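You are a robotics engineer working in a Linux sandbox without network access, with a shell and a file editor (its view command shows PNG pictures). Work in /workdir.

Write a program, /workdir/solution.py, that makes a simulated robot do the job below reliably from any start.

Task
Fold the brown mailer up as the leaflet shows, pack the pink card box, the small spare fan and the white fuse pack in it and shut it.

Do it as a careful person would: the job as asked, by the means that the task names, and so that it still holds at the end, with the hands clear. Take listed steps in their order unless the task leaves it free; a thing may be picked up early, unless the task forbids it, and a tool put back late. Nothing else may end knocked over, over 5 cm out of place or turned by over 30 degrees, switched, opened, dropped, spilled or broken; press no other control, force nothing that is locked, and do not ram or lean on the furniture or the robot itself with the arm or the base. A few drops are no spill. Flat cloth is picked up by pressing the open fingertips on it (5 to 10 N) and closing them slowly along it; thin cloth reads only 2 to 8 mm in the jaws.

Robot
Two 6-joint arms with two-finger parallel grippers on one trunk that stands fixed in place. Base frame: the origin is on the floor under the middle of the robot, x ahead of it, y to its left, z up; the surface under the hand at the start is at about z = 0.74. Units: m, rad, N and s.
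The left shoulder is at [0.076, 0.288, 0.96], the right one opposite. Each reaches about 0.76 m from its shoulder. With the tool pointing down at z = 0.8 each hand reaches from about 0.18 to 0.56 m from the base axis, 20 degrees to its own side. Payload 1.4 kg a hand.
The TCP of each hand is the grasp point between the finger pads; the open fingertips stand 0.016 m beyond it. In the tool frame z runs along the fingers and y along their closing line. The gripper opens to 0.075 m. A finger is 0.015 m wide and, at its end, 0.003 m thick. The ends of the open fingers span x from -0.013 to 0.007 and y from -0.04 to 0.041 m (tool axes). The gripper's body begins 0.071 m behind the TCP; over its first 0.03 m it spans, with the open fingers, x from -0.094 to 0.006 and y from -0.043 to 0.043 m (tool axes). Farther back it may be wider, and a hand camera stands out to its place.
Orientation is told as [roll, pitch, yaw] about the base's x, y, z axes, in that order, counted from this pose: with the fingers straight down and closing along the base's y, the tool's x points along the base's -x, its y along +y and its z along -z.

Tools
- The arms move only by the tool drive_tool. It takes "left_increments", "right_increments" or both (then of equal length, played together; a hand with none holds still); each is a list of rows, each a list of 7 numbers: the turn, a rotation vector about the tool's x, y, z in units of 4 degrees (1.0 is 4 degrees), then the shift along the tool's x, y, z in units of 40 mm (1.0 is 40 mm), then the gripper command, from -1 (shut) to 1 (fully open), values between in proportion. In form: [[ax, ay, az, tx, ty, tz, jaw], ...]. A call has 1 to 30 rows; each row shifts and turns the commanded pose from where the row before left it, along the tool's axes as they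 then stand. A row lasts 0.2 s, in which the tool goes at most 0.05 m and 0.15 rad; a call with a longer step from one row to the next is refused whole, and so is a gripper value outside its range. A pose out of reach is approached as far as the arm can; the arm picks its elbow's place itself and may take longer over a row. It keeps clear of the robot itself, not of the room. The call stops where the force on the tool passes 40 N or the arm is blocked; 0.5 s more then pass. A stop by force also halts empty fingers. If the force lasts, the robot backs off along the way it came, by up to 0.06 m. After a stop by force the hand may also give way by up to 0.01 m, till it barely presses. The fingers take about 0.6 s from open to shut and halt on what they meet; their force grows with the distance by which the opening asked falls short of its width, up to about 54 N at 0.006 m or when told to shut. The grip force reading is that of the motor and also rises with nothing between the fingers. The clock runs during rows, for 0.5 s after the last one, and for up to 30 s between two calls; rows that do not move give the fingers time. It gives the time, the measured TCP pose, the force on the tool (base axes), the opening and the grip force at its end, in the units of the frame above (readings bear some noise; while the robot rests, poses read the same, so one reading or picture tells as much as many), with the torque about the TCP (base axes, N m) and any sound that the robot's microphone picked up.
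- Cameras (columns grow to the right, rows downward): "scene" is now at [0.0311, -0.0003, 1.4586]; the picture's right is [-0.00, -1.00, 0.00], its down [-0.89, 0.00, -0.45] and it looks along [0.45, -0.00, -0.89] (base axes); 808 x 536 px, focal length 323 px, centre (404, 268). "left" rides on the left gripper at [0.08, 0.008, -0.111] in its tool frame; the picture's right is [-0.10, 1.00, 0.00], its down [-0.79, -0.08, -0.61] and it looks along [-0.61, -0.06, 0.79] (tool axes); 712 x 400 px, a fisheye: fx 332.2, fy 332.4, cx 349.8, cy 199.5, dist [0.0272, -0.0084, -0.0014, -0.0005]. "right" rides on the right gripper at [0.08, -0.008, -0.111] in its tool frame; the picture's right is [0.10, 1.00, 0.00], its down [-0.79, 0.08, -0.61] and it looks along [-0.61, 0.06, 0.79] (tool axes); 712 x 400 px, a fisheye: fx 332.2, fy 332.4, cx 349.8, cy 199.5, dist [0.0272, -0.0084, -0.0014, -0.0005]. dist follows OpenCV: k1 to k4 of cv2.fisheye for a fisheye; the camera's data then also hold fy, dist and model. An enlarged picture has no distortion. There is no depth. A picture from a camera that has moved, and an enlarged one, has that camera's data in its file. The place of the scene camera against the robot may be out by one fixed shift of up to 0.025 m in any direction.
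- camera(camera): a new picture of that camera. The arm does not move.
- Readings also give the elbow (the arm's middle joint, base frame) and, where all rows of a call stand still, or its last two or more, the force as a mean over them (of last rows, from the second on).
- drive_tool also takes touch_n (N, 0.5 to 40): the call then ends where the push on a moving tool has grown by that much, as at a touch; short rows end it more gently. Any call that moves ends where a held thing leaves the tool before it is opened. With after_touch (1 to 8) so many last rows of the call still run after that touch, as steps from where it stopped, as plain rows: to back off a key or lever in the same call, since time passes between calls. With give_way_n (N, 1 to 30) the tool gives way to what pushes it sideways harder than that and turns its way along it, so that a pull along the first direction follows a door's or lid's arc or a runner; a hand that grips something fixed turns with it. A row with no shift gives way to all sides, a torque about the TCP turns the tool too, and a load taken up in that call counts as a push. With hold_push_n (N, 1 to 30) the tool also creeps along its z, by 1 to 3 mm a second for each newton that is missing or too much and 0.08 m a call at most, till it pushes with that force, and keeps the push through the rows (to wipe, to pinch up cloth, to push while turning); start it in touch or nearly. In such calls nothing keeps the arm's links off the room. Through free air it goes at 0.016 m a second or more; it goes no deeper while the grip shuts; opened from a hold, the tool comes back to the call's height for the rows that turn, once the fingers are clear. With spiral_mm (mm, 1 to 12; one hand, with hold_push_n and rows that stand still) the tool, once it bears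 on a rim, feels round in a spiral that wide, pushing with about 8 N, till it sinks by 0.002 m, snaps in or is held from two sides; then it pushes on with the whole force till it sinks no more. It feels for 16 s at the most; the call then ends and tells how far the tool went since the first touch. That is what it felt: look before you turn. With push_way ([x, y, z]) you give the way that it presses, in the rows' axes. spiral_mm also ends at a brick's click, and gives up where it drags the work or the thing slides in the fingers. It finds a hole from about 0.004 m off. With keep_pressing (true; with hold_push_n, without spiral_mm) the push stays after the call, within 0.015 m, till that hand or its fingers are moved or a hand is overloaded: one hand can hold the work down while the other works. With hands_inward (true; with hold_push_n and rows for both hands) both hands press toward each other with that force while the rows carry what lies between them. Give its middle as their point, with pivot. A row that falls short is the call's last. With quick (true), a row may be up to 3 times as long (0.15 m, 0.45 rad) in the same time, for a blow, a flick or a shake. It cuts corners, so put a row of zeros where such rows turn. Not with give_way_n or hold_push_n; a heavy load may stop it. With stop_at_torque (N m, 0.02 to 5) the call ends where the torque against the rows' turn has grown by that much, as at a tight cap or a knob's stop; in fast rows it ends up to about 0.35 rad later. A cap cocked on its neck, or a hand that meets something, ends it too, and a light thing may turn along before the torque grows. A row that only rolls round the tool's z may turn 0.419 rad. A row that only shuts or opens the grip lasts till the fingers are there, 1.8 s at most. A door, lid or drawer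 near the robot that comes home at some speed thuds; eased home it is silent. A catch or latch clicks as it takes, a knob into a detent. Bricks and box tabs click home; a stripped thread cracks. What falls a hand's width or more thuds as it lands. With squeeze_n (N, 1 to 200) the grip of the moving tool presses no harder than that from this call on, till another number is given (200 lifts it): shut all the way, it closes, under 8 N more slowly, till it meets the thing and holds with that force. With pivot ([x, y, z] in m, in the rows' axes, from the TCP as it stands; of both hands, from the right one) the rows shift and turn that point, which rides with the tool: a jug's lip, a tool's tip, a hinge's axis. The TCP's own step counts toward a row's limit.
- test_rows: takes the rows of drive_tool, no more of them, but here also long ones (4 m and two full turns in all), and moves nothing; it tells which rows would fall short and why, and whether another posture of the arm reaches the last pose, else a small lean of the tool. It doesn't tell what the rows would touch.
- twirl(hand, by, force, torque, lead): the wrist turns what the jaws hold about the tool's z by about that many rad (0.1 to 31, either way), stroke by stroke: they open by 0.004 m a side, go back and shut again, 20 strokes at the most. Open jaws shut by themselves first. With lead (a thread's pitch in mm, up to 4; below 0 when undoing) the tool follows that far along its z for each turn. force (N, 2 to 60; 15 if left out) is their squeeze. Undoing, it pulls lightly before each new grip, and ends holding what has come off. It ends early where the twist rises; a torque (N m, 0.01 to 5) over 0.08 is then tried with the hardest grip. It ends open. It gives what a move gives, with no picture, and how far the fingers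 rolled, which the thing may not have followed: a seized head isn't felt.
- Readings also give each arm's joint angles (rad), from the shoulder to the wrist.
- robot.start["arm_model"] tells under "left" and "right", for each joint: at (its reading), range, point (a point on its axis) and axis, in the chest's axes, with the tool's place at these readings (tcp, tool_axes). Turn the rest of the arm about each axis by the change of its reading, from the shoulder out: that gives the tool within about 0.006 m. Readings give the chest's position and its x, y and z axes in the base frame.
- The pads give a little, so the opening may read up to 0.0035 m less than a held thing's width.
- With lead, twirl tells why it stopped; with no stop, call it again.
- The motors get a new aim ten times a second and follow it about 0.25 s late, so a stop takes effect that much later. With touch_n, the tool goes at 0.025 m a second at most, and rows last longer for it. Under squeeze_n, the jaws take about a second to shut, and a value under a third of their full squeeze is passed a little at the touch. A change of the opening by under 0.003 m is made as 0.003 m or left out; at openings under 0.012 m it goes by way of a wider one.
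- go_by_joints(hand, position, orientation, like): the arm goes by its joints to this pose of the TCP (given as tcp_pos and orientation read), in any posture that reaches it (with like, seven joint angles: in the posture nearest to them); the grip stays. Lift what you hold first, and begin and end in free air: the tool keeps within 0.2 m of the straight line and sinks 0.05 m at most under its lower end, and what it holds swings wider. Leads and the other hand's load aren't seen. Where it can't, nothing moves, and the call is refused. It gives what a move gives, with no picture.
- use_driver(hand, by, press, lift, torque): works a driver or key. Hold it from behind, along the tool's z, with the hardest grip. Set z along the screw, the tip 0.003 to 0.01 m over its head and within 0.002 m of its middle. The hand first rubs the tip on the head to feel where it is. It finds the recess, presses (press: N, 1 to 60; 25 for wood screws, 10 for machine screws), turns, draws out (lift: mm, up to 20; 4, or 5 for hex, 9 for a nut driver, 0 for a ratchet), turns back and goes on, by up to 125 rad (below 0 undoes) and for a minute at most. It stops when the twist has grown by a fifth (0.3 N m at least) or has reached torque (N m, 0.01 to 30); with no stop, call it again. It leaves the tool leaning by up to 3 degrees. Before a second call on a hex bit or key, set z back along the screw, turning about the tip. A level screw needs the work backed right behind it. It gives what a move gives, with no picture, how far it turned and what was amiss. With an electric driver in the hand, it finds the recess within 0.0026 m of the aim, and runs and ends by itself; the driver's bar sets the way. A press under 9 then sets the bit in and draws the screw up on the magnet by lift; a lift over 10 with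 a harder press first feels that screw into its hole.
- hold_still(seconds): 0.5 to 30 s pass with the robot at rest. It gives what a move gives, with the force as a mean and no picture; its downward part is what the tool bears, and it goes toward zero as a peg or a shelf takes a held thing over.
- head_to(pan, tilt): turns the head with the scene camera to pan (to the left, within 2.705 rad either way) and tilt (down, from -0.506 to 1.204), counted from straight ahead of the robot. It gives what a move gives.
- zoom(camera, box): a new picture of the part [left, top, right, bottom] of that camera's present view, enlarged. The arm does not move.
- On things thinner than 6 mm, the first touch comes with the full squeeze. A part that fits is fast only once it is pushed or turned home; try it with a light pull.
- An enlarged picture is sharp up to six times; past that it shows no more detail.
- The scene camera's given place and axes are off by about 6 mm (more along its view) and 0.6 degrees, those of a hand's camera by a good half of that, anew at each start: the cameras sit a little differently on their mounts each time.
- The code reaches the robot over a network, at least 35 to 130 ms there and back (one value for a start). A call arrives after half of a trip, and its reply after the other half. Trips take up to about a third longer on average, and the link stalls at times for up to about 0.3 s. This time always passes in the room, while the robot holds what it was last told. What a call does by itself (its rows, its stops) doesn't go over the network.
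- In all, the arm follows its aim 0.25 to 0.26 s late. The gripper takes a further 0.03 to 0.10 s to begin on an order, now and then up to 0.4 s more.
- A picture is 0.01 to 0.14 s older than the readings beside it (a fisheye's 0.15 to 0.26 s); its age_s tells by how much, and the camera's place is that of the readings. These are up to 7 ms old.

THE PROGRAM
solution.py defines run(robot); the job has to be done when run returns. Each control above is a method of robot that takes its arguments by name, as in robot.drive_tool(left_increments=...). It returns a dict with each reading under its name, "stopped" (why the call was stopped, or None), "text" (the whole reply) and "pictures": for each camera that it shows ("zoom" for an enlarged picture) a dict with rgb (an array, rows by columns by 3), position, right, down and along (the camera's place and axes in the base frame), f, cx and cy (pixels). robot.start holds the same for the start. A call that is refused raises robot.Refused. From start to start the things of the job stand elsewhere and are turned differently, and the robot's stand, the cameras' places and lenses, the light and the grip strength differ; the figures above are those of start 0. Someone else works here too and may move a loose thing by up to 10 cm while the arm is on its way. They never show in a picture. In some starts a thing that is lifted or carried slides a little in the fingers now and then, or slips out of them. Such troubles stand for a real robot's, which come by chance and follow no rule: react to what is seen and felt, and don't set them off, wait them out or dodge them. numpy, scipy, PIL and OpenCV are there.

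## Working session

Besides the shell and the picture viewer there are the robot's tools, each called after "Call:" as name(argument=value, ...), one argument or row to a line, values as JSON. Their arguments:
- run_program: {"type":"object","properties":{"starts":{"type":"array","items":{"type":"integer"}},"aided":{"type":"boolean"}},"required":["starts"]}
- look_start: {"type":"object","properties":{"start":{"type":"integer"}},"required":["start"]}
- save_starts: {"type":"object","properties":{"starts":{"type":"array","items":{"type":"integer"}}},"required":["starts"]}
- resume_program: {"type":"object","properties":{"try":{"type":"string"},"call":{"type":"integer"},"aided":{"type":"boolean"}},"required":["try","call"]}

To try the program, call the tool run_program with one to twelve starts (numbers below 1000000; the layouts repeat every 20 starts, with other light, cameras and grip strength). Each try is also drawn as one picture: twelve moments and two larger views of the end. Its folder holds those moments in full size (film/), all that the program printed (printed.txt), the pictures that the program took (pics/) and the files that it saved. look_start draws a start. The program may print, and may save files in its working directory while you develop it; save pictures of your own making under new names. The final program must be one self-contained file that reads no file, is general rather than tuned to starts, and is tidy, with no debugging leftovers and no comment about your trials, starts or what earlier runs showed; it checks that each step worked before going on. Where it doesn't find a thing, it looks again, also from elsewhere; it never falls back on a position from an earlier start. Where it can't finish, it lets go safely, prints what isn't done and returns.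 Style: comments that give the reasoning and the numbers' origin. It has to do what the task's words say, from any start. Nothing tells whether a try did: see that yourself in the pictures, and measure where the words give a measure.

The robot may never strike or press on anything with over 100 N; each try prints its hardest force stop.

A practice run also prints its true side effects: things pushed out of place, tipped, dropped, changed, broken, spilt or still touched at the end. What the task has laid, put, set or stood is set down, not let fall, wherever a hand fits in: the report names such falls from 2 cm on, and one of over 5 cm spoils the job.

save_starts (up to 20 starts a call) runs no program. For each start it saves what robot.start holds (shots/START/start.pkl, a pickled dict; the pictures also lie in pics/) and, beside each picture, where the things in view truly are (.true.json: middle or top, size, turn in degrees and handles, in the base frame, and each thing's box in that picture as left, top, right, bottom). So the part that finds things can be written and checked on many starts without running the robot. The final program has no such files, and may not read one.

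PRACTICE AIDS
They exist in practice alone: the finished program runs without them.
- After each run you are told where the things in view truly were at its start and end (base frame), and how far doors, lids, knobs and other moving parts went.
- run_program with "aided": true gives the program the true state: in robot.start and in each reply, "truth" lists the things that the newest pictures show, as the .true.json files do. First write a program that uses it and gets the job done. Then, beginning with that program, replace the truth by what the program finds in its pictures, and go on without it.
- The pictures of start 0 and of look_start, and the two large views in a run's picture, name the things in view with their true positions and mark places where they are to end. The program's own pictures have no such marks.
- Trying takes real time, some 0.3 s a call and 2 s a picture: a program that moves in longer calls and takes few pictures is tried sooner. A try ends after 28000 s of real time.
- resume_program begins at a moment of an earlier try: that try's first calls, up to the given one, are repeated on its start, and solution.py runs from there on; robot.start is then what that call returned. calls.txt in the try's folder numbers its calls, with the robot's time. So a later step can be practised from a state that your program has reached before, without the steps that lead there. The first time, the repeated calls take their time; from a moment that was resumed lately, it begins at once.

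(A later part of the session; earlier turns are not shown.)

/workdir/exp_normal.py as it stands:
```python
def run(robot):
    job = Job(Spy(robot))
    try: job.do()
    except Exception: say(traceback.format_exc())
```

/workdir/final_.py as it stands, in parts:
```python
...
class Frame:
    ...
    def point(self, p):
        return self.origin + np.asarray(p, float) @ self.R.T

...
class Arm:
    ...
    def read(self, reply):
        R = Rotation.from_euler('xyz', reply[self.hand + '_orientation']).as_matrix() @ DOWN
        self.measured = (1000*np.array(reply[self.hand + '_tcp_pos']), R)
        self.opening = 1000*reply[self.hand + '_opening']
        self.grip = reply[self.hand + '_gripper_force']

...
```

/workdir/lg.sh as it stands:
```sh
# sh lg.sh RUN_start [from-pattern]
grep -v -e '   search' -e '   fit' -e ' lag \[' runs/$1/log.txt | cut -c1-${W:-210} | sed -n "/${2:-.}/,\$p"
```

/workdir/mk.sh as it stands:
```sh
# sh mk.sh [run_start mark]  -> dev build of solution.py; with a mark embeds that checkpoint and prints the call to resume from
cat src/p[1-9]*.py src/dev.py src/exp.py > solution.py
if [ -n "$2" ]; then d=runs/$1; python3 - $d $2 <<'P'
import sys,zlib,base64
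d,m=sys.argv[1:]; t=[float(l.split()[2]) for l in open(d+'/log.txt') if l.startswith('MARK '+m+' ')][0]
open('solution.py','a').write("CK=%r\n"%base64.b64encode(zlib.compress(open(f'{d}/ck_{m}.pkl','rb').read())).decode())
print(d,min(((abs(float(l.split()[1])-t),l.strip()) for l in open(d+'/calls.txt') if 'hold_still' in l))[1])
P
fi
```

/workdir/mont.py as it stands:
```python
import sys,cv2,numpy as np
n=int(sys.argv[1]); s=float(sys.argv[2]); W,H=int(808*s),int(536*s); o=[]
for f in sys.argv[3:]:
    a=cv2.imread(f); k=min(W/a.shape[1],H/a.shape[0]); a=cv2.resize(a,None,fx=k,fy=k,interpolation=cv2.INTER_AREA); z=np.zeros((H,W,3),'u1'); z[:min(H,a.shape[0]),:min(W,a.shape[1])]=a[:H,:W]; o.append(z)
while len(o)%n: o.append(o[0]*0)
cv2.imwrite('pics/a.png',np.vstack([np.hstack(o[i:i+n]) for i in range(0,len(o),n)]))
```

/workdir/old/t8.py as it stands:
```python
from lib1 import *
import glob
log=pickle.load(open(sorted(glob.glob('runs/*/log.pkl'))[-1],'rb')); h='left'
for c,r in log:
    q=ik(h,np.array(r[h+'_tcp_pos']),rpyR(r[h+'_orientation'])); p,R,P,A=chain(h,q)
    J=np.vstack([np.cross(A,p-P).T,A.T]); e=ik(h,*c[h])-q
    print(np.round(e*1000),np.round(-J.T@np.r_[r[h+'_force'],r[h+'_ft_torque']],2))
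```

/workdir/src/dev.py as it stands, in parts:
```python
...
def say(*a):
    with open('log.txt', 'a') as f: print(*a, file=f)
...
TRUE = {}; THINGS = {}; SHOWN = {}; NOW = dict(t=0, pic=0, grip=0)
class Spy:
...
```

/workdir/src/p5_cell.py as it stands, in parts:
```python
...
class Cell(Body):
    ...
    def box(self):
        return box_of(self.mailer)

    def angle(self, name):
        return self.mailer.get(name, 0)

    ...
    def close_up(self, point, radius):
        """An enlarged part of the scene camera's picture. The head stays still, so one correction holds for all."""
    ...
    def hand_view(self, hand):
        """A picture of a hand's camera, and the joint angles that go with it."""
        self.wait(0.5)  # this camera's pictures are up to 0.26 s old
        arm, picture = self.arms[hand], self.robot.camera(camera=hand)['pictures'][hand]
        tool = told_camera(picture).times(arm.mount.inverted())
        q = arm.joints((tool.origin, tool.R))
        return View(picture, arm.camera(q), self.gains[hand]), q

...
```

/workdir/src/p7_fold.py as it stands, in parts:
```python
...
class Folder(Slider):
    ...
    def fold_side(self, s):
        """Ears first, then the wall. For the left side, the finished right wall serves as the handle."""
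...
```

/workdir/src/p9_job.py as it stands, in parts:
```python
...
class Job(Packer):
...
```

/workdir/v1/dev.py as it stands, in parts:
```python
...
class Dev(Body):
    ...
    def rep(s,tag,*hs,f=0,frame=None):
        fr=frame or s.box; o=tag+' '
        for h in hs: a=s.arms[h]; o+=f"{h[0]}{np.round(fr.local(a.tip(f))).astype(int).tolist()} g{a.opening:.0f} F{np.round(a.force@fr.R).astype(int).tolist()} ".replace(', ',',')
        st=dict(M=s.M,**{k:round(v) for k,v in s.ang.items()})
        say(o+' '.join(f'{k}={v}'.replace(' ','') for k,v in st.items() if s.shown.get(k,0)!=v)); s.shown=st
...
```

```bash
cd /workdir; W=170 sh lg.sh 097_start232 '== 3' | sed '/== 7/,$d' | head -150
```

```text
== 3 crease the back wall
   seen #127 wrong60 n343 x=378(+1.4) y=1(+2.1) yaw=-86(+0.5)
   seen #128 wrong27 n257 x=378(+1.4) y=1(+2.1) yaw=-86(+0.5)
830 pinched wall l[-60,-53,26] g2.2 F[1,2,-2] front=90
834 carried l[-55,-52,30] g2.2 F[1,3,0] x=364 y=-22 z=3 yaw=-106 tilt=2 front=88
   held [ 367.8  -14.  -106.4]
   seen #129 wrong0 n239 x=366(+2.1) y=-21(+1.0) yaw=-106(+0.1) back=-1(-2.1) lid=2(+1.9)
851 base up l[-65,5,116] g2.2 F[1,6,3] x=389 y=-27 z=46 yaw=-108 tilt=59 back=59 front=40
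   seen #130 wrong0 n254 x=366(+2.9) y=-16(+1.2) yaw=-107(+0.4) back=19(-8.4) lid=11(+10.6)
MARK s4 875.3
== 4 fold the back wall
879 carried l[-63,-51,32] g2.2 F[0,4,-1] x=391 y=23 z=4 yaw=-131 tilt=3 back=27 front=87
   held [ 392.5   24.3 -130.9]
   seen #131 wrong0 n249 x=393(+2.3) y=25(+1.9) yaw=-131(+0.1) back=18(-8.2) lid=8(+8.2)
   seen #132 wrong0 n248 x=384(+1.5) y=30(+1.8) yaw=-132(+0.4) back=24(-1.8) lid=4(+3.9)
895 pinched lid r[58,166,58] g2.2 F[1,-1,0] x=383 y=28 z=1 tilt=0 lid=4 back=24 front=69
898 sweep 45 f1.0 r[59,146,88] g2.2 F[1,-4,-1] lid=0 back=41
900 sweep 62 f1.4 r[59,120,108] g2.2 F[2,-5,-1] lid=2 back=56
902 sweep 80 f2.0 r[60,85,123] g2.2 F[1,-5,-2] back=72
904 sweep 98 f2.7 r[60,51,127] g2.2 F[-1,-2,-5] back=89
906 sweep 110 f3.3 r[60,39,127] g2.2 F[1,-4,-6] lid=-4 back=96
907 sweep 122 f4.4 r[60,25,124] g2.2 F[-6,-3,-10] lid=-11 back=106
908 sweep 134 f5.6 r[60,-1,109] g2.2 F[-2,-1,-9] lid=-39
909 sweep 145 f4.8 r[60,-8,104] g2.2 F[-10,0,-16] lid=-42 beL=-3 beR=-3
910 sweep 153 f4.9 r[60,-11,101] g2.2 F[-11,1,-19] beL=-9 beR=-9
911 sweep 160 f5.6 r[60,-15,97] g2.2 F[-12,1,-23] lid=-44 beL=-16 beR=-16
912 sweep 160 f6.6 r[60,-17,95] g2.2 F[-14,1,-21] lid=-46 beL=-21 beR=-21
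913 sweep 160 f7.4 r[60,-18,94] g2.2 F[-14,1,-20] beL=-26 beR=-26
938 held r[59,-21,86] g2.2 F[-2,0,-10] lid=-58 beL=-64 beR=-64
   seen #133 wrong0 n241 x=385(+1.1) y=32(+2.9) yaw=-132(-0.0) front=85(-4.5) back=93(+0.5) lid=-20(-0.8) beR=-35(+0.3) beL=-37(-1.3)
MARK s5 962.2
== 5 fold the right side
966 carried l[-62,-51,32] g2.2 F[0,2,1] x=460 y=37 z=3 yaw=-101 tilt=3 lid=-21 beL=-31 back=88 beR=-36 front=88
   held [ 461.5   39.3 -100.5]
   seen #134 wrong0 n213 x=463(+3.2) y=40(+3.3) yaw=-100(+0.6) back=88(+0.1) lid=-24(-3.7)
988 back_earR top r[51,31,23] g0.0 F[-1,2,1] x=458 y=39 z=1 tilt=0 back=78 beR=158
   seen #135 wrong30 n247 x=459(+1.2) y=42(+3.0) yaw=-101(+0.2) beR=87(-5.5) back=79(+1.5) lid=-23(-2.3)
1026 front_earR top r[52,-36,25] g0.0 F[-2,0,0] beR=92 feR=157
   seen #136 wrong0 n247 x=459(+1.1) y=42(+2.9) yaw=-101(+0.2) feR=88(-4.2) back=79(+1.2) lid=-22(-1.6)
MARK earsR 1046.4
   seen #137 wrong0 n251 x=456(+0.6) y=45(+3.2) yaw=-102(-0.5) outerR=37(-31.1) back=81(+0.1) lid=-21(+0.3)
1081 flap x=455 y=42 back=81 topR=4 outerR=68 feR=92
MARK flapR 1082.8
1095 nudged r[118,62,115] g0.0 F[0,-4,0] z=3 tilt=3 back=93 wingR=5 topR=1 outerR=36 front=91
1103 side up z=1 tilt=0 back=90 wingR=1 innerR=3 topR=4 outerR=90 front=88
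1108 roll 90 innerR=9 topR=84
1111 roll 160 innerR=58 topR=99
1115 squeeze (54.2, 29.8) r[85,4,18] g8.8 F[2,-4,0] beR=90 innerR=111 topR=70 feR=90
1119 light (54.1, 9.5) r[86,4,17] g9.0 F[-1,1,-1] 
   NOTE heard: click
1120 drag 12 (54.1, 10.2) r[88,2,13] g9.2 F[-1,1,-13] innerR=100 topR=80
   seen #138 wrong0 n185 x=456(+0.5) y=45(+3.2) yaw=-102(-0.5) outerR=89(-0.7) topR=81(+0.8) innerR=99(-0.1) back=90(+0.3) lid=-20(+0.1)
MARK s6 1135.2
== 6 fold the left side
   seen #139 wrong0 n185 x=455(+1.5) y=45(+3.2) yaw=-102(+0.5)
   seen #140 wrong0 n91 x=455(+1.3) y=44(+2.4) yaw=-102(+0.4)
1149 pinched wall r[85,-2,24] g8.6 F[-1,2,-2] 
1165 carried r[85,0,27] g8.6 F[1,0,-1] x=460 y=-60 z=3 yaw=-81
   held [459.1 -58.7 -80.9]
   seen #141 wrong19 n185 x=462(+2.3) y=-57(+2.8) yaw=-81(-0.1) back=92(+1.7) lid=-24(-3.4)
1187 back_earL top l[60,29,22] g0.0 F[-1,1,-2] x=457 z=0 beL=148
   seen #142 wrong32 n225 x=458(+1.5) y=-58(+2.7) yaw=-81(-0.4) beL=87(+0.9) back=91(+1.2) lid=-22(-1.2)
1224 front_earL top l[57,-35,29] g0.0 F[-2,1,-1] beL=86 feL=152
   seen #143 wrong0 n229 x=458(+1.4) y=-58(+2.7) yaw=-81(-0.3) feL=88(-1.2) back=91(+0.5) lid=-22(-0.2)
MARK earsL 1242.5
   seen #144 wrong0 n224 x=452(+1.2) y=-57(+1.6) yaw=-81(+0.6) outerL=37(-28.4) back=89(-1.2) lid=-20(+2.4)
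1274 flap x=451 outerL=65 topL=4 feL=89
MARK flapL 1276.1
1290 side up beL=89 outerL=86 innerL=4
1294 roll 90 outerL=90 topL=76 innerL=10
1298 roll 160 topL=99 innerL=56
1302 squeeze (30.5, 53.9) l[85,6,20] g8.8 F[4,-3,2] topL=70 innerL=110
1305 light (9.6, 53.7) l[84,5,20] g9.0 F[-1,0,0] 
1307 drag 12 (10.6, 53.8) l[87,3,15] g9.2 F[0,2,-12] topL=78 innerL=102
   NOTE heard: click
1308 drag 16 (11.3, 54.0) l[87,3,14] g9.2 F[2,1,-15] topL=80 innerL=100
   seen #145 wrong0 n162 x=452(+1.8) y=-57(+2.2) yaw=-82(+0.1) outerL=90(+0.1) topL=81(+0.6) innerL=99(+0.2) back=90(-0.2) lid=-21(+1.5)
MARK s7 1323.3
```

```bash
cd /workdir; cat t8.py; W=200 sh lg.sh 097_start205 | grep -e CAL -e 'ear' | head -12; ls runs/097_start205/pics/*.png | xargs -n1 basename | sed -n '99,106p' | tr '\n' ' '; W=170 sh lg.sh 097_start232 '== 7' | grep -e topL -e innerL -e '==' -e TROUBLE
```

```text
from off import *
NAMES=dict(pink='pink card box',black='small spare fan',white='white fuse pack')
def entries(d):
    f=open(d+'/truth.pkl','rb'); E=[]
    while 1:
        try: E.append(pickle.load(f))
        except EOFError: return E
def inhand(run='085'):
    out=[]
    for d in sorted(glob.glob(f'runs/{run}_start*')):
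        E=entries(d); pics=sorted(p for p in glob.glob(d+'/pics/*.png') if not p.split('/')[-1].startswith('000'))
        for e,p in zip(E,pics):
            if e[2]=='camera' and e[3]['camera']!='scene':
                for c,n in NAMES.items():
                    t=e[5].get(n)
                    if t and t['centre'][2]>0.757: out.append((d,p,c,t,e))
    return out
if __name__=='__main__':
    L=inhand()
    for d,p,c,t,e in L: print(p[5:],c,t['centre'],t['yaw'],t['tilt'],t['foot_top_z'])
    montage([load(p)['rgb'][0:260,200:520] for d,p,c,t,e in L],9,0.26)
CAL 28 worst rms [14.5 14.6 14.7 15.1] blank err [-13.9, -4.7, -0.5]
CAL 28 worst rms [1.1 1.2 1.2 1.5] blank err [-13.9, -4.8, -0.5]
753 back_earR top r[56,37,24] g0.0 F[0,0,-2] back=69 beR=148
791 front_earR top r[55,-35,28] g0.0 F[0,-3,0] beR=87 feR=156
MARK earsR 811.2
   NOTE heard: click
956 back_earL top l[60,31,21] g0.0 F[-1,1,-2] x=475 y=-58 beL=147
994 front_earL top l[59,-37,29] g0.0 F[-2,2,-2] x=484 y=-75 yaw=-83 beL=85 feL=-3
MARK earsL 1014.1
MARK earsL 1076.5
MARK earsL 1138.9
MARK earsL 1201.5
393_zoom.png 401_zoom.png 411_zoom.png 421_zoom.png 433_zoom.png 437_zoom.png 439_zoom.png 442_zoom.png == 7 pack the pink card box
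1360 TROUBLE the pink card box is not in the jaws l[-419,-250,211] g26.2 F[0,-2,-1] r[402,46,28] g0.2 F[-1,0,2] 
== 8 pack the small spare fan
== 9 pack the white fuse pack
== 10 fold the right wing
1544 pinched wall l[-51,-54,29] g2.2 F[1,0,-1] x=461 lid=-22 innerL=98 innerR=98 front=90
== 11 fold the left wing
== 12 bend the tuck
1717 lid preset x=457 y=9 z=0 tuck=58 lid=26 topL=88 innerL=91
== 13 shut the lid
1759 lid [ 42 116] [  9. -10.  -8.] x=454 y=12 z=1 tilt=0 wingL=86 tuck=129 lid=30 topL=90
```

```bash
cd /workdir; f=$(ls runs/097_start205/pics/*.png | sed -n '100,103p'); python3 mont.py 2 0.9 $f
```

```text
(no output)
```

View /workdir/pics/a.png

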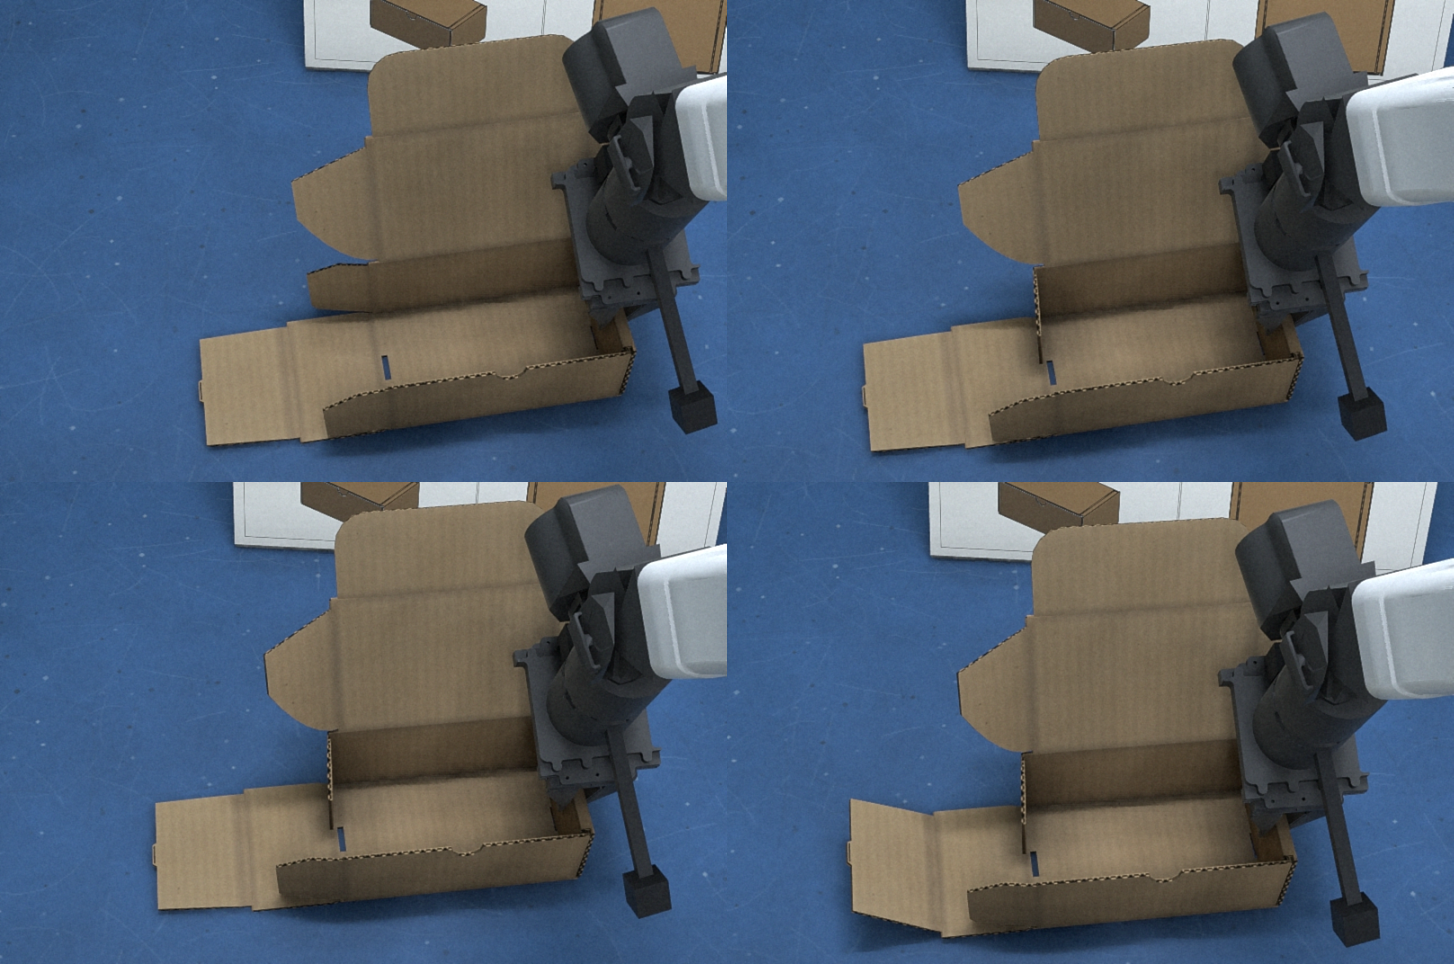

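```bash
cd /workdir; cat > t_.py <<'E'
import glob,re,numpy as np
R={}
for d in sorted(glob.glob('runs/0[789]*')):
    try: L=open(d+'/log.txt').read().split('\n')
    except: continue
    T={}; last=None
    for i,l in enumerate(L):
        if l.startswith('   seen'):
            m=re.search(r'x=(\S+)\((\S+)\) y=(\S+)\((\S+)\) yaw=(\S+)\((\S+)\)',l); cur=np.array(m.groups(),float)
            if T.get('w'): R.setdefault(T['w'][0],[]).append((d[5:],*T['w'][1:],*(cur-last)[::2],T.get(T['w'][0].replace('front_ear','fe').replace('back_ear','be')))); T['w']=None
            last=cur
        elif re.match(r'\d+ ',l):
            T.update({k:int(v) for k,v in re.findall(r'(\w+)=(-?\d+)',l)})
            m=re.match(r'\d+ (\w+_ear[LR]) top .\[(.*?)\]',l)
            if m: T['w']=(m[1],*map(int,m[2].split(',')))
np.set_printoptions(precision=0,suppress=True,linewidth=200)
for k,v in R.items():
    A=np.array([r[1:] for r in v],float); print(k,len(A),'u v z dx dy dyaw top'); print(np.percentile(A,[0,10,50,90,100],axis=0).T.tolist().__repr__().replace('.0,',',').replace('.0]',']')[:400])
    print('   ',[(v[i][0],*map(int,A[i])) for i in np.argsort(-np.hypot(A[:,3],A[:,4]))[:4]])
E
python3 t_.py; sh mk.sh 097_start205 s6
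```

```text
runs/097_start205 341 904.5 s hold_stillTraceback (most recent call last):
  File "/workdir/t_.py", line 9, in <module>
    m=re.search(r'x=(\S+)\((\S+)\) y=(\S+)\((\S+)\) yaw=(\S+)\((\S+)\)',l); cur=np.array(m.groups(),float)
                                                                                ~~~~~~~~^^^^^^^^^^^^^^^^^^
ValueError: could not convert string to float: '+1.2~0.1'
```

```bash
cd /workdir; sed -i "s/cur=np.array(m.groups(),float)/cur=np.array([g.split('~')[0] for g in m.groups()],float)/; s/print(np.percentile(A.*/print(np.round(np.nanpercentile(A,[0,10,50,90,100],axis=0).T).astype(int).tolist())/" t_.py; python3 t_.py
```

```text
back_earL 55 u v z dx dy dyaw top
[[54, 57, 60, 62, 63], [25, 28, 30, 32, 34], [16, 18, 22, 24, 25], [-4, -2, -1, 1, 1], [-4, -2, -1, 0, 0], [-1, -1, 0, 0, 1], [137, 140, 146, 152, 153]]
    [('086_start56', 54, 29, 23, -3, -3, 0, 153), ('078_start3', 62, 29, 22, -1, -4, 0, 140), ('097_start232', 60, 29, 22, -4, -1, 0, 148), ('078_start5', 63, 30, 18, -3, -2, -1, 140)]
front_earL 55 u v z dx dy dyaw top
[[54, 55, 57, 58, 60], [-39, -38, -36, -34, -32], [22, 23, 26, 29, 30], [-1, 0, 0, 1, 8], [-17, -1, 0, 0, 0], [-3, -1, 0, 1, 1], [-3, 151, 155, 157, 158]]
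    [('097_start205', 59, -37, 29, 8, -17, -3, -3), ('097_start301', 56, -32, 26, 2, -2, -1, 152), ('078_start0', 56, -35, 24, 2, -1, -1, 156), ('084_start16', 55, -33, 27, 1, -2, 0, 152)]
back_earR 54 u v z dx dy dyaw top
[[51, 55, 58, 60, 62], [29, 32, 34, 36, 41], [18, 21, 26, 28, 37], [-4, -3, -1, 0, 1], [-1, 0, 0, 2, 5], [-1, -1, 0, 1, 1], [136, 140, 145, 150, 158]]
    [('097_start301', 61, 30, 18, -4, 5, 1, 136), ('078_start3', 62, 31, 18, -4, 3, 0, 142), ('085_start22', 59, 35, 24, -4, 2, 0, 148), ('078_start5', 60, 34, 26, -4, 2, 0, 150)]
front_earR 54 u v z dx dy dyaw top
[[52, 54, 55, 57, 58], [-38, -37, -36, -35, -32], [23, 24, 27, 29, 37], [-1, -1, 0, 0, 0], [-1, 0, 0, 0, 1], [-1, 0, 0, 0, 1], [148, 152, 155, 157, 160]]
    [('086_start43', 55, -37, 28, -1, 1, 0, 157), ('078_start6', 55, -38, 28, -1, 0, 0, 160), ('084_start15', 55, -35, 31, 0, -1, 0, 154), ('078_start9', 54, -37, 26, -1, 0, 0, 155)]
```

```bash
cd /workdir; cp src/exp.py exp_normal.py; cat > src/exp.py <<'E'
class Exp(Job):
    def move(self, frame, options=None, **ways):
        w = ways.get('left')
        if w and len(w) == 19 and self.angle('front_earL') > 50:
            for k in range(0, 19, 2):
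                Job.move(self, frame, options, left=w[k:k+2]); self.close_up(self.box.point((-100, -40, 20)), 80); self.rep(f'piece {k}', 'left', 'right', frame=frame)
            raise SystemExit
        Job.move(self, frame, options, **ways)
def run(robot):
    job = Exp(Spy(robot)); job.resume()
    try: job.fold_side(-1)
    except SystemExit: pass
    except Exception: say(traceback.format_exc())
E
sh mk.sh 097_start205 s6
```

```text
runs/097_start205 341 904.5 s hold_still
```

Call:
resume_program(
  try="097_start205",
  call=341,
  aided=true,
)

```text
start 205: the program ran to its end; ended at 1001 s after 44 calls; force stops 0; side effects: spares box left front ear is still touched; spares box right side is still touched; spares box right inner is still touched; picture: runs/098_start205/film.png
truly, at the start (base frame, m): brown mailer middle [0.531, 0.004, 0.741], turned 63.0 degrees; pink card box middle [0.449, -0.449, 0.748], turned 75.0 degrees; brown mailer inside top [0.528, 0.006, 0.743], turned 63.0 degrees; small spare fan middle [0.471, 0.259, 0.748], turned -20.0 degrees; white fuse pack middle [0.481, -0.349, 0.748], turned 32.0 degrees; brown mailer tuck flap middle [0.315, 0.113, 0.741], turned to -0.0 degrees (shut 90.0, open 0.0); brown mailer left lid wing middle [0.34, -0.011, 0.741], turned to 0.0 degrees (shut 90.0, open 0.0); brown mailer lid middle [0.385, 0.078, 0.741], turned to -0.0 degrees (shut 90.0, open 0.0); brown mailer left inner wall middle [0.446, -0.164, 0.741], turned to -0.0 degrees (shut 90.0, open 0.0); brown mailer left back ear middle [0.41, -0.055, 0.741], turned to 0.0 degrees (shut 90.0, open 0.0); brown mailer left wall top middle [0.462, -0.134, 0.741], turned to -0.0 degrees (shut 90.0, open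 0.0); brown mailer left outer wall middle [0.477, -0.103, 0.741], turned to -0.0 degrees (shut 90.0, open 0.0); brown mailer back wall middle [0.457, 0.042, 0.741], turned to -0.0 degrees (shut 90.0, open 0.0); brown mailer right lid wing middle [0.43, 0.167, 0.741], turned to 0.0 degrees (shut 90.0, open 0.0); brown mailer right back ear middle [0.507, 0.137, 0.741], turned to 0.0 degrees (shut 90.0, open 0.0); brown mailer left front ear middle [0.556, -0.129, 0.741], turned to -0.0 degrees (shut 90.0, open 0.0)
truly, at the end (base frame, m): brown mailer middle [0.474, -0.061, 0.743], turned -81.0 degrees; pink card box middle [0.449, -0.449, 0.748], turned 75.0 degrees; brown mailer inside top [0.478, -0.06, 0.744], turned -81.0 degrees; small spare fan middle [0.418, 0.356, 0.748], turned -90.0 degrees; white fuse pack middle [0.481, -0.349, 0.748], turned 32.0 degrees; brown mailer right inner wall middle [0.488, -0.142, 0.775], turned to 99.7 degrees (shut 90.0, open 0.0); brown mailer left front ear middle [0.422, -0.005, 0.774], turned to 153.9 degrees (shut 90.0, open 0.0); brown mailer right outer wall middle [0.489, -0.149, 0.773], turned to 90.0 degrees (shut 90.0, open 0.0); brown mailer right wall top middle [0.488, -0.146, 0.805], turned to 80.7 degrees (shut 90.0, open 0.0); brown mailer right front ear middle [0.459, -0.15, 0.772], turned to 89.5 degrees (shut 90.0, open 0.0); brown mailer right back ear middle [0.518, -0.141, 0.772], turned to 89.5 degrees (shut 90.0, open 0.0); brown mailer left back ear middle [0.49, 0.029, 0.775], turned to 85.8 degrees (shut 90.0, open 0.0); brown mailer left outer wall middle [0.455, 0.057, 0.745], turned to 0.4 degrees (shut 90.0, open 0.0); brown mailer front wall middle [0.423, -0.07, 0.774], turned to 88.5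 degrees (shut 90.0, open 0.0); brown mailer left wall top middle [0.449, 0.092, 0.746], turned to 1.0 degrees (shut 90.0, open 0.0); brown mailer back wall middle [0.526, -0.053, 0.774], turned to 88.7 degrees (shut 90.0, open 0.0)
truly, parts that move: brown mailer tuck flap turns from 90 (shut) to 0 (open) degrees: -0 at the start, -0 to 0.1 on the way, 0 at the end; brown mailer left lid wing turns from 90 (shut) to 0 (open) degrees: 0 at the start, 0 to 0.5 on the way, 0.4 at the end; brown mailer lid turns from 90 (shut) to 0 (open) degrees: -0 at the start, -50.8 to 3.2 on the way, -18.6 at the end; brown mailer left inner wall turns from 90 (shut) to 0 (open) degrees: -0 at the start, -0 to 1.6 on the way, 1 at the end; brown mailer left back ear turns from 90 (shut) to 0 (open) degrees: 0 at the start, -36.2 to 147.4 on the way, 85.8 at the end; brown mailer left wall top turns from 90 (shut) to 0 (open) degrees: -0 at the start, -0 to 1.9 on the way, 1 at the end; brown mailer left outer wall turns from 90 (shut) to 0 (open) degrees: -0 at the start, -0 to 2.6 on the way, 0.4 at the end; brown mailer back wall turns from 90 (shut) to 0 (open) degrees: -0 at the start, -0.2 to 146.1 on the way, 88.7 at the end
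```

```bash
cd /workdir; W=170 sh lg.sh 098_start205; python3 mont.py 4 0.45 $(ls runs/098_start205/pics/*zoom.png | tail -10 | head -8)
```

```text
   seen #2 wrong0 n194 x=459(-14.7) y=39(-3.2) yaw=-102(-1.5)
   seen #3 wrong0 n117 x=459(-14.8) y=38(-3.6) yaw=-102(-1.5)
918 pinched wall r[85,-1,26] g8.6 F[-1,2,-1] x=473 y=42 yaw=-101 front=88 beL=-14 back=88 feR=90 lid=-18 innerR=100 beR=90 topR=81 outerR=90
934 carried r[85,0,28] g8.6 F[1,0,-1] x=476 y=-56 z=2 yaw=-80
   held [458.5 -61.8 -80.8]
   seen #4 wrong33 n194 x=461(-15.0) y=-60(-3.7) yaw=-81(-1.0) back=90(+1.4) lid=-21(-2.9)
956 back_earL top l[60,31,22] g0.0 F[-1,2,-1] x=473 y=-58 beL=147
   seen #5 wrong31 n223 x=457(-15.5) y=-62(-4.3) yaw=-81(-1.3) beL=86(+0.0) back=89(+0.7) lid=-18(+0.1)
987 piece 0 l[120,-60,26] g0.0 F[-1,1,-3] r[-84,-4,22] g8.6 F[0,-1,-11] feL=5 beL=86
989 piece 2 l[120,-55,26] g0.0 F[-1,4,-2] r[-84,-4,22] g8.6 F[-2,-2,-11] feL=12
990 piece 4 l[119,-45,26] g0.0 F[0,3,0] r[-84,-4,22] g8.6 F[-1,-2,-11] feL=26
992 piece 6 l[114,-33,28] g0.0 F[-2,3,-1] r[-84,-4,22] g8.6 F[0,-2,-11] feL=43
993 piece 8 l[106,-23,29] g0.0 F[-2,4,-2] r[-84,-4,22] g8.6 F[-1,-2,-11] feL=62
995 piece 10 l[94,-17,30] g0.0 F[-2,2,-2] r[-84,-4,22] g8.6 F[-2,-1,-11] feL=82
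997 piece 12 l[95,-8,27] g0.0 F[-9,4,-2] r[-85,-4,22] g8.6 F[2,-1,-11] x=475 y=-60 z=4 tilt=2 feL=78
998 piece 14 l[68,-25,27] g0.0 F[-2,2,-1] r[-86,-4,22] g8.6 F[0,-1,-11] z=2 feL=126
1000 piece 16 l[59,-31,27] g0.0 F[-1,-1,0] r[-86,-4,22] g8.6 F[0,-2,-11] feL=144
1001 piece 18 l[55,-35,27] g0.0 F[-3,3,0] r[-86,-4,22] g8.6 F[-1,-1,-12] feL=154
```

View /workdir/pics/a.png

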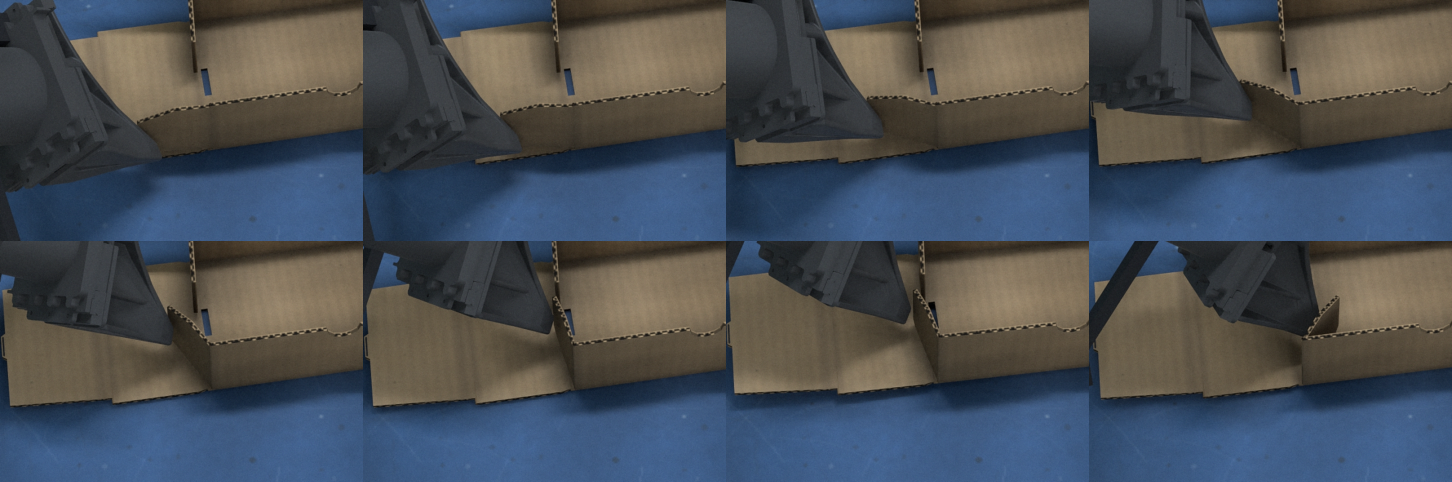

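```bash
cd /workdir; cat > src/exp.py <<'E'
class Exp(Job):
    def move(self, frame, options=None, **ways):
        w = ways.get('left')
        if w and len(w) == 19 and self.angle('front_earL') > 50:
            Job.move(self, frame, options, left=w[:10])
            for k in range(10, 15):
                Job.move(self, frame, options, left=w[k:k+1]); self.close_up(self.box.point((-90, -15, 30)), 45); self.hand_view('left'); self.hand_view('right'); self.rep(f'piece {k}', 'left', 'right', frame=frame)
                say({k: round(v, 1) for k, v in TRUE.items() if k in ('front', 'back', 'front_earL', 'back_earL', 'outerL', 'tilt', 'z', 'wingL', 'lid')}, w[k]['p'])
            raise SystemExit
        Job.move(self, frame, options, **ways)
def run(robot):
    job = Exp(Spy(robot)); job.resume()
    try: job.fold_side(-1)
    except SystemExit: pass
    except Exception: say(traceback.format_exc())
E
sh mk.sh 097_start205 s6
```

```text
runs/097_start205 341 904.5 s hold_still
```

Call:
resume_program(
  try="097_start205",
  call=341,
  aided=true,
)

```text
start 205: the program ran to its end; ended at 1009 s after 55 calls; force stops 0; side effects: spares box left front ear is still touched; spares box right side is still touched; spares box right inner is still touched; picture: runs/099_start205/film.png
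truly, at the start (base frame, m): brown mailer middle [0.531, 0.004, 0.741], turned 63.0 degrees; pink card box middle [0.449, -0.449, 0.748], turned 75.0 degrees; brown mailer inside top [0.528, 0.006, 0.743], turned 63.0 degrees; small spare fan middle [0.471, 0.259, 0.748], turned -20.0 degrees; white fuse pack middle [0.481, -0.349, 0.748], turned 32.0 degrees; brown mailer tuck flap middle [0.315, 0.113, 0.741], turned to -0.0 degrees (shut 90.0, open 0.0); brown mailer left lid wing middle [0.34, -0.011, 0.741], turned to 0.0 degrees (shut 90.0, open 0.0); brown mailer lid middle [0.385, 0.078, 0.741], turned to -0.0 degrees (shut 90.0, open 0.0); brown mailer left inner wall middle [0.446, -0.164, 0.741], turned to -0.0 degrees (shut 90.0, open 0.0); brown mailer left back ear middle [0.41, -0.055, 0.741], turned to 0.0 degrees (shut 90.0, open 0.0); brown mailer left wall top middle [0.462, -0.134, 0.741], turned to -0.0 degrees (shut 90.0, open 0.0); brown mailer left outer wall middle [0.477, -0.103, 0.741], turned to -0.0 degrees (shut 90.0, open 0.0); brown mailer back wall middle [0.457, 0.042, 0.741], turned to -0.0 degrees (shut 90.0, open 0.0); brown mailer right lid wing middle [0.43, 0.167, 0.741], turned to 0.0 degrees (shut 90.0, open 0.0); brown mailer right back ear middle [0.507, 0.137, 0.741], turned to 0.0 degrees (shut 90.0, open 0.0); brown mailer left front ear middle [0.556, -0.129, 0.741], turned to -0.0 degrees (shut 90.0, open 0.0)
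truly, at the end (base frame, m): brown mailer middle [0.477, -0.061, 0.743], turned -81.0 degrees; pink card box middle [0.449, -0.449, 0.748], turned 75.0 degrees; brown mailer inside top [0.481, -0.06, 0.744], turned -81.0 degrees; small spare fan middle [0.418, 0.356, 0.748], turned -90.0 degrees; white fuse pack middle [0.481, -0.349, 0.748], turned 32.0 degrees; brown mailer right inner wall middle [0.489, -0.142, 0.775], turned to 99.1 degrees (shut 90.0, open 0.0); brown mailer right outer wall middle [0.49, -0.149, 0.773], turned to 90.0 degrees (shut 90.0, open 0.0); brown mailer left front ear middle [0.434, 0.009, 0.774], turned to 112.9 degrees (shut 90.0, open 0.0); brown mailer right front ear middle [0.46, -0.15, 0.772], turned to 89.5 degrees (shut 90.0, open 0.0); brown mailer right wall top middle [0.49, -0.146, 0.805], turned to 81.3 degrees (shut 90.0, open 0.0); brown mailer left outer wall middle [0.458, 0.058, 0.744], turned to 0.3 degrees (shut 90.0, open 0.0); brown mailer left back ear middle [0.493, 0.027, 0.774], turned to 89.0 degrees (shut 90.0, open 0.0); brown mailer left wall top middle [0.453, 0.092, 0.745], turned to 1.0 degrees (shut 90.0, open 0.0); brown mailer front wall middle [0.425, -0.069, 0.774], turned to 88.5 degrees (shut 90.0, open 0.0); brown mailer back wall middle [0.528, -0.053, 0.774], turned to 88.7 degrees (shut 90.0, open 0.0); brown mailer left inner wall middle [0.448, 0.126, 0.747], turned to 1.0 degrees (shut 90.0, open 0.0)
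truly, parts that move: brown mailer tuck flap turns from 90 (shut) to 0 (open) degrees: -0 at the start, -0 to -0 on the way, 0 at the end; brown mailer left lid wing turns from 90 (shut) to 0 (open) degrees: 0 at the start, 0 to 0.4 on the way, 0.4 at the end; brown mailer lid turns from 90 (shut) to 0 (open) degrees: -0 at the start, -18.5 to -0 on the way, -18.5 at the end; brown mailer left inner wall turns from 90 (shut) to 0 (open) degrees: -0 at the start, -0 to 1.2 on the way, 1 at the end; brown mailer left back ear turns from 90 (shut) to 0 (open) degrees: 0 at the start, -13.9 to 153.4 on the way, 89 at the end; brown mailer left wall top turns from 90 (shut) to 0 (open) degrees: -0 at the start, -0 to 1.1 on the way, 1 at the end; brown mailer left outer wall turns from 90 (shut) to 0 (open) degrees: -0 at the start, -0 to 0.7 on the way, 0.3 at the end; brown mailer back wall turns from 90 (shut) to 0 (open) degrees: -0 at the start, -0 to 88.7 on the way, 88.7 at the end
```

```bash
cd /workdir; d=$(ls -d runs/*_start205 | tail -1); W=190 sh lg.sh ${d#runs/} piece; python3 mont.py 3 0.6 $(ls $d/pics/*.png | tail -12 | head -9)
```

```text
994 piece 10 l[99,-21,29] g0.0 F[-3,2,-1] r[-85,-6,21] g8.6 F[-1,-1,-10] feL=72 beL=89
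{'z': 0.6, 'tilt': 0, 'front_earL': 72.5, 'front': 88.4, 'outerL': 0.5, 'back_earL': 89.1, 'back': 88.6, 'wingL': 0.4, 'lid': -18.5} [ 98.4 -20.9  29.2]
997 piece 11 l[93,-18,30] g0.0 F[-3,2,0] r[-85,-6,21] g8.6 F[0,-1,-11] feL=83
{'z': 0.6, 'tilt': 0, 'front_earL': 83.1, 'front': 88.4, 'outerL': 0.5, 'back_earL': 89.1, 'back': 88.7, 'wingL': 0.4, 'lid': -18.5} [ 92.2 -19.1  29.3]
1001 piece 12 l[94,-14,29] g0.0 F[-5,3,-2] r[-85,-6,21] g8.6 F[0,-1,-10] feL=80
{'z': 1.6, 'tilt': 1, 'front_earL': 79.8, 'front': 88.5, 'outerL': 0.5, 'back_earL': 89.0, 'back': 88.7, 'wingL': 0.4, 'lid': -18.5} [ 85.8 -18.4  29.4]
1005 piece 13 l[95,-11,27] g0.0 F[-7,3,-2] r[-86,-6,22] g8.6 F[0,0,-10] x=477 y=-61 z=3 tilt=2 feL=76
{'z': 2.6, 'tilt': 2, 'front_earL': 76.4, 'front': 88.5, 'outerL': 0.5, 'back_earL': 89.0, 'back': 88.7, 'wingL': 0.4, 'lid': -18.5} [ 79.4 -18.9  29.3]
1008 piece 14 l[75,-22,29] g0.0 F[-2,3,-1] r[-86,-6,22] g8.6 F[-1,-1,-12] feL=113
{'z': 1.6, 'tilt': 1, 'front_earL': 113.0, 'front': 88.5, 'outerL': 0.3, 'back_earL': 89.0, 'back': 88.7, 'wingL': 0.4, 'lid': -18.5} [ 73.2 -20.5  29.2]
```

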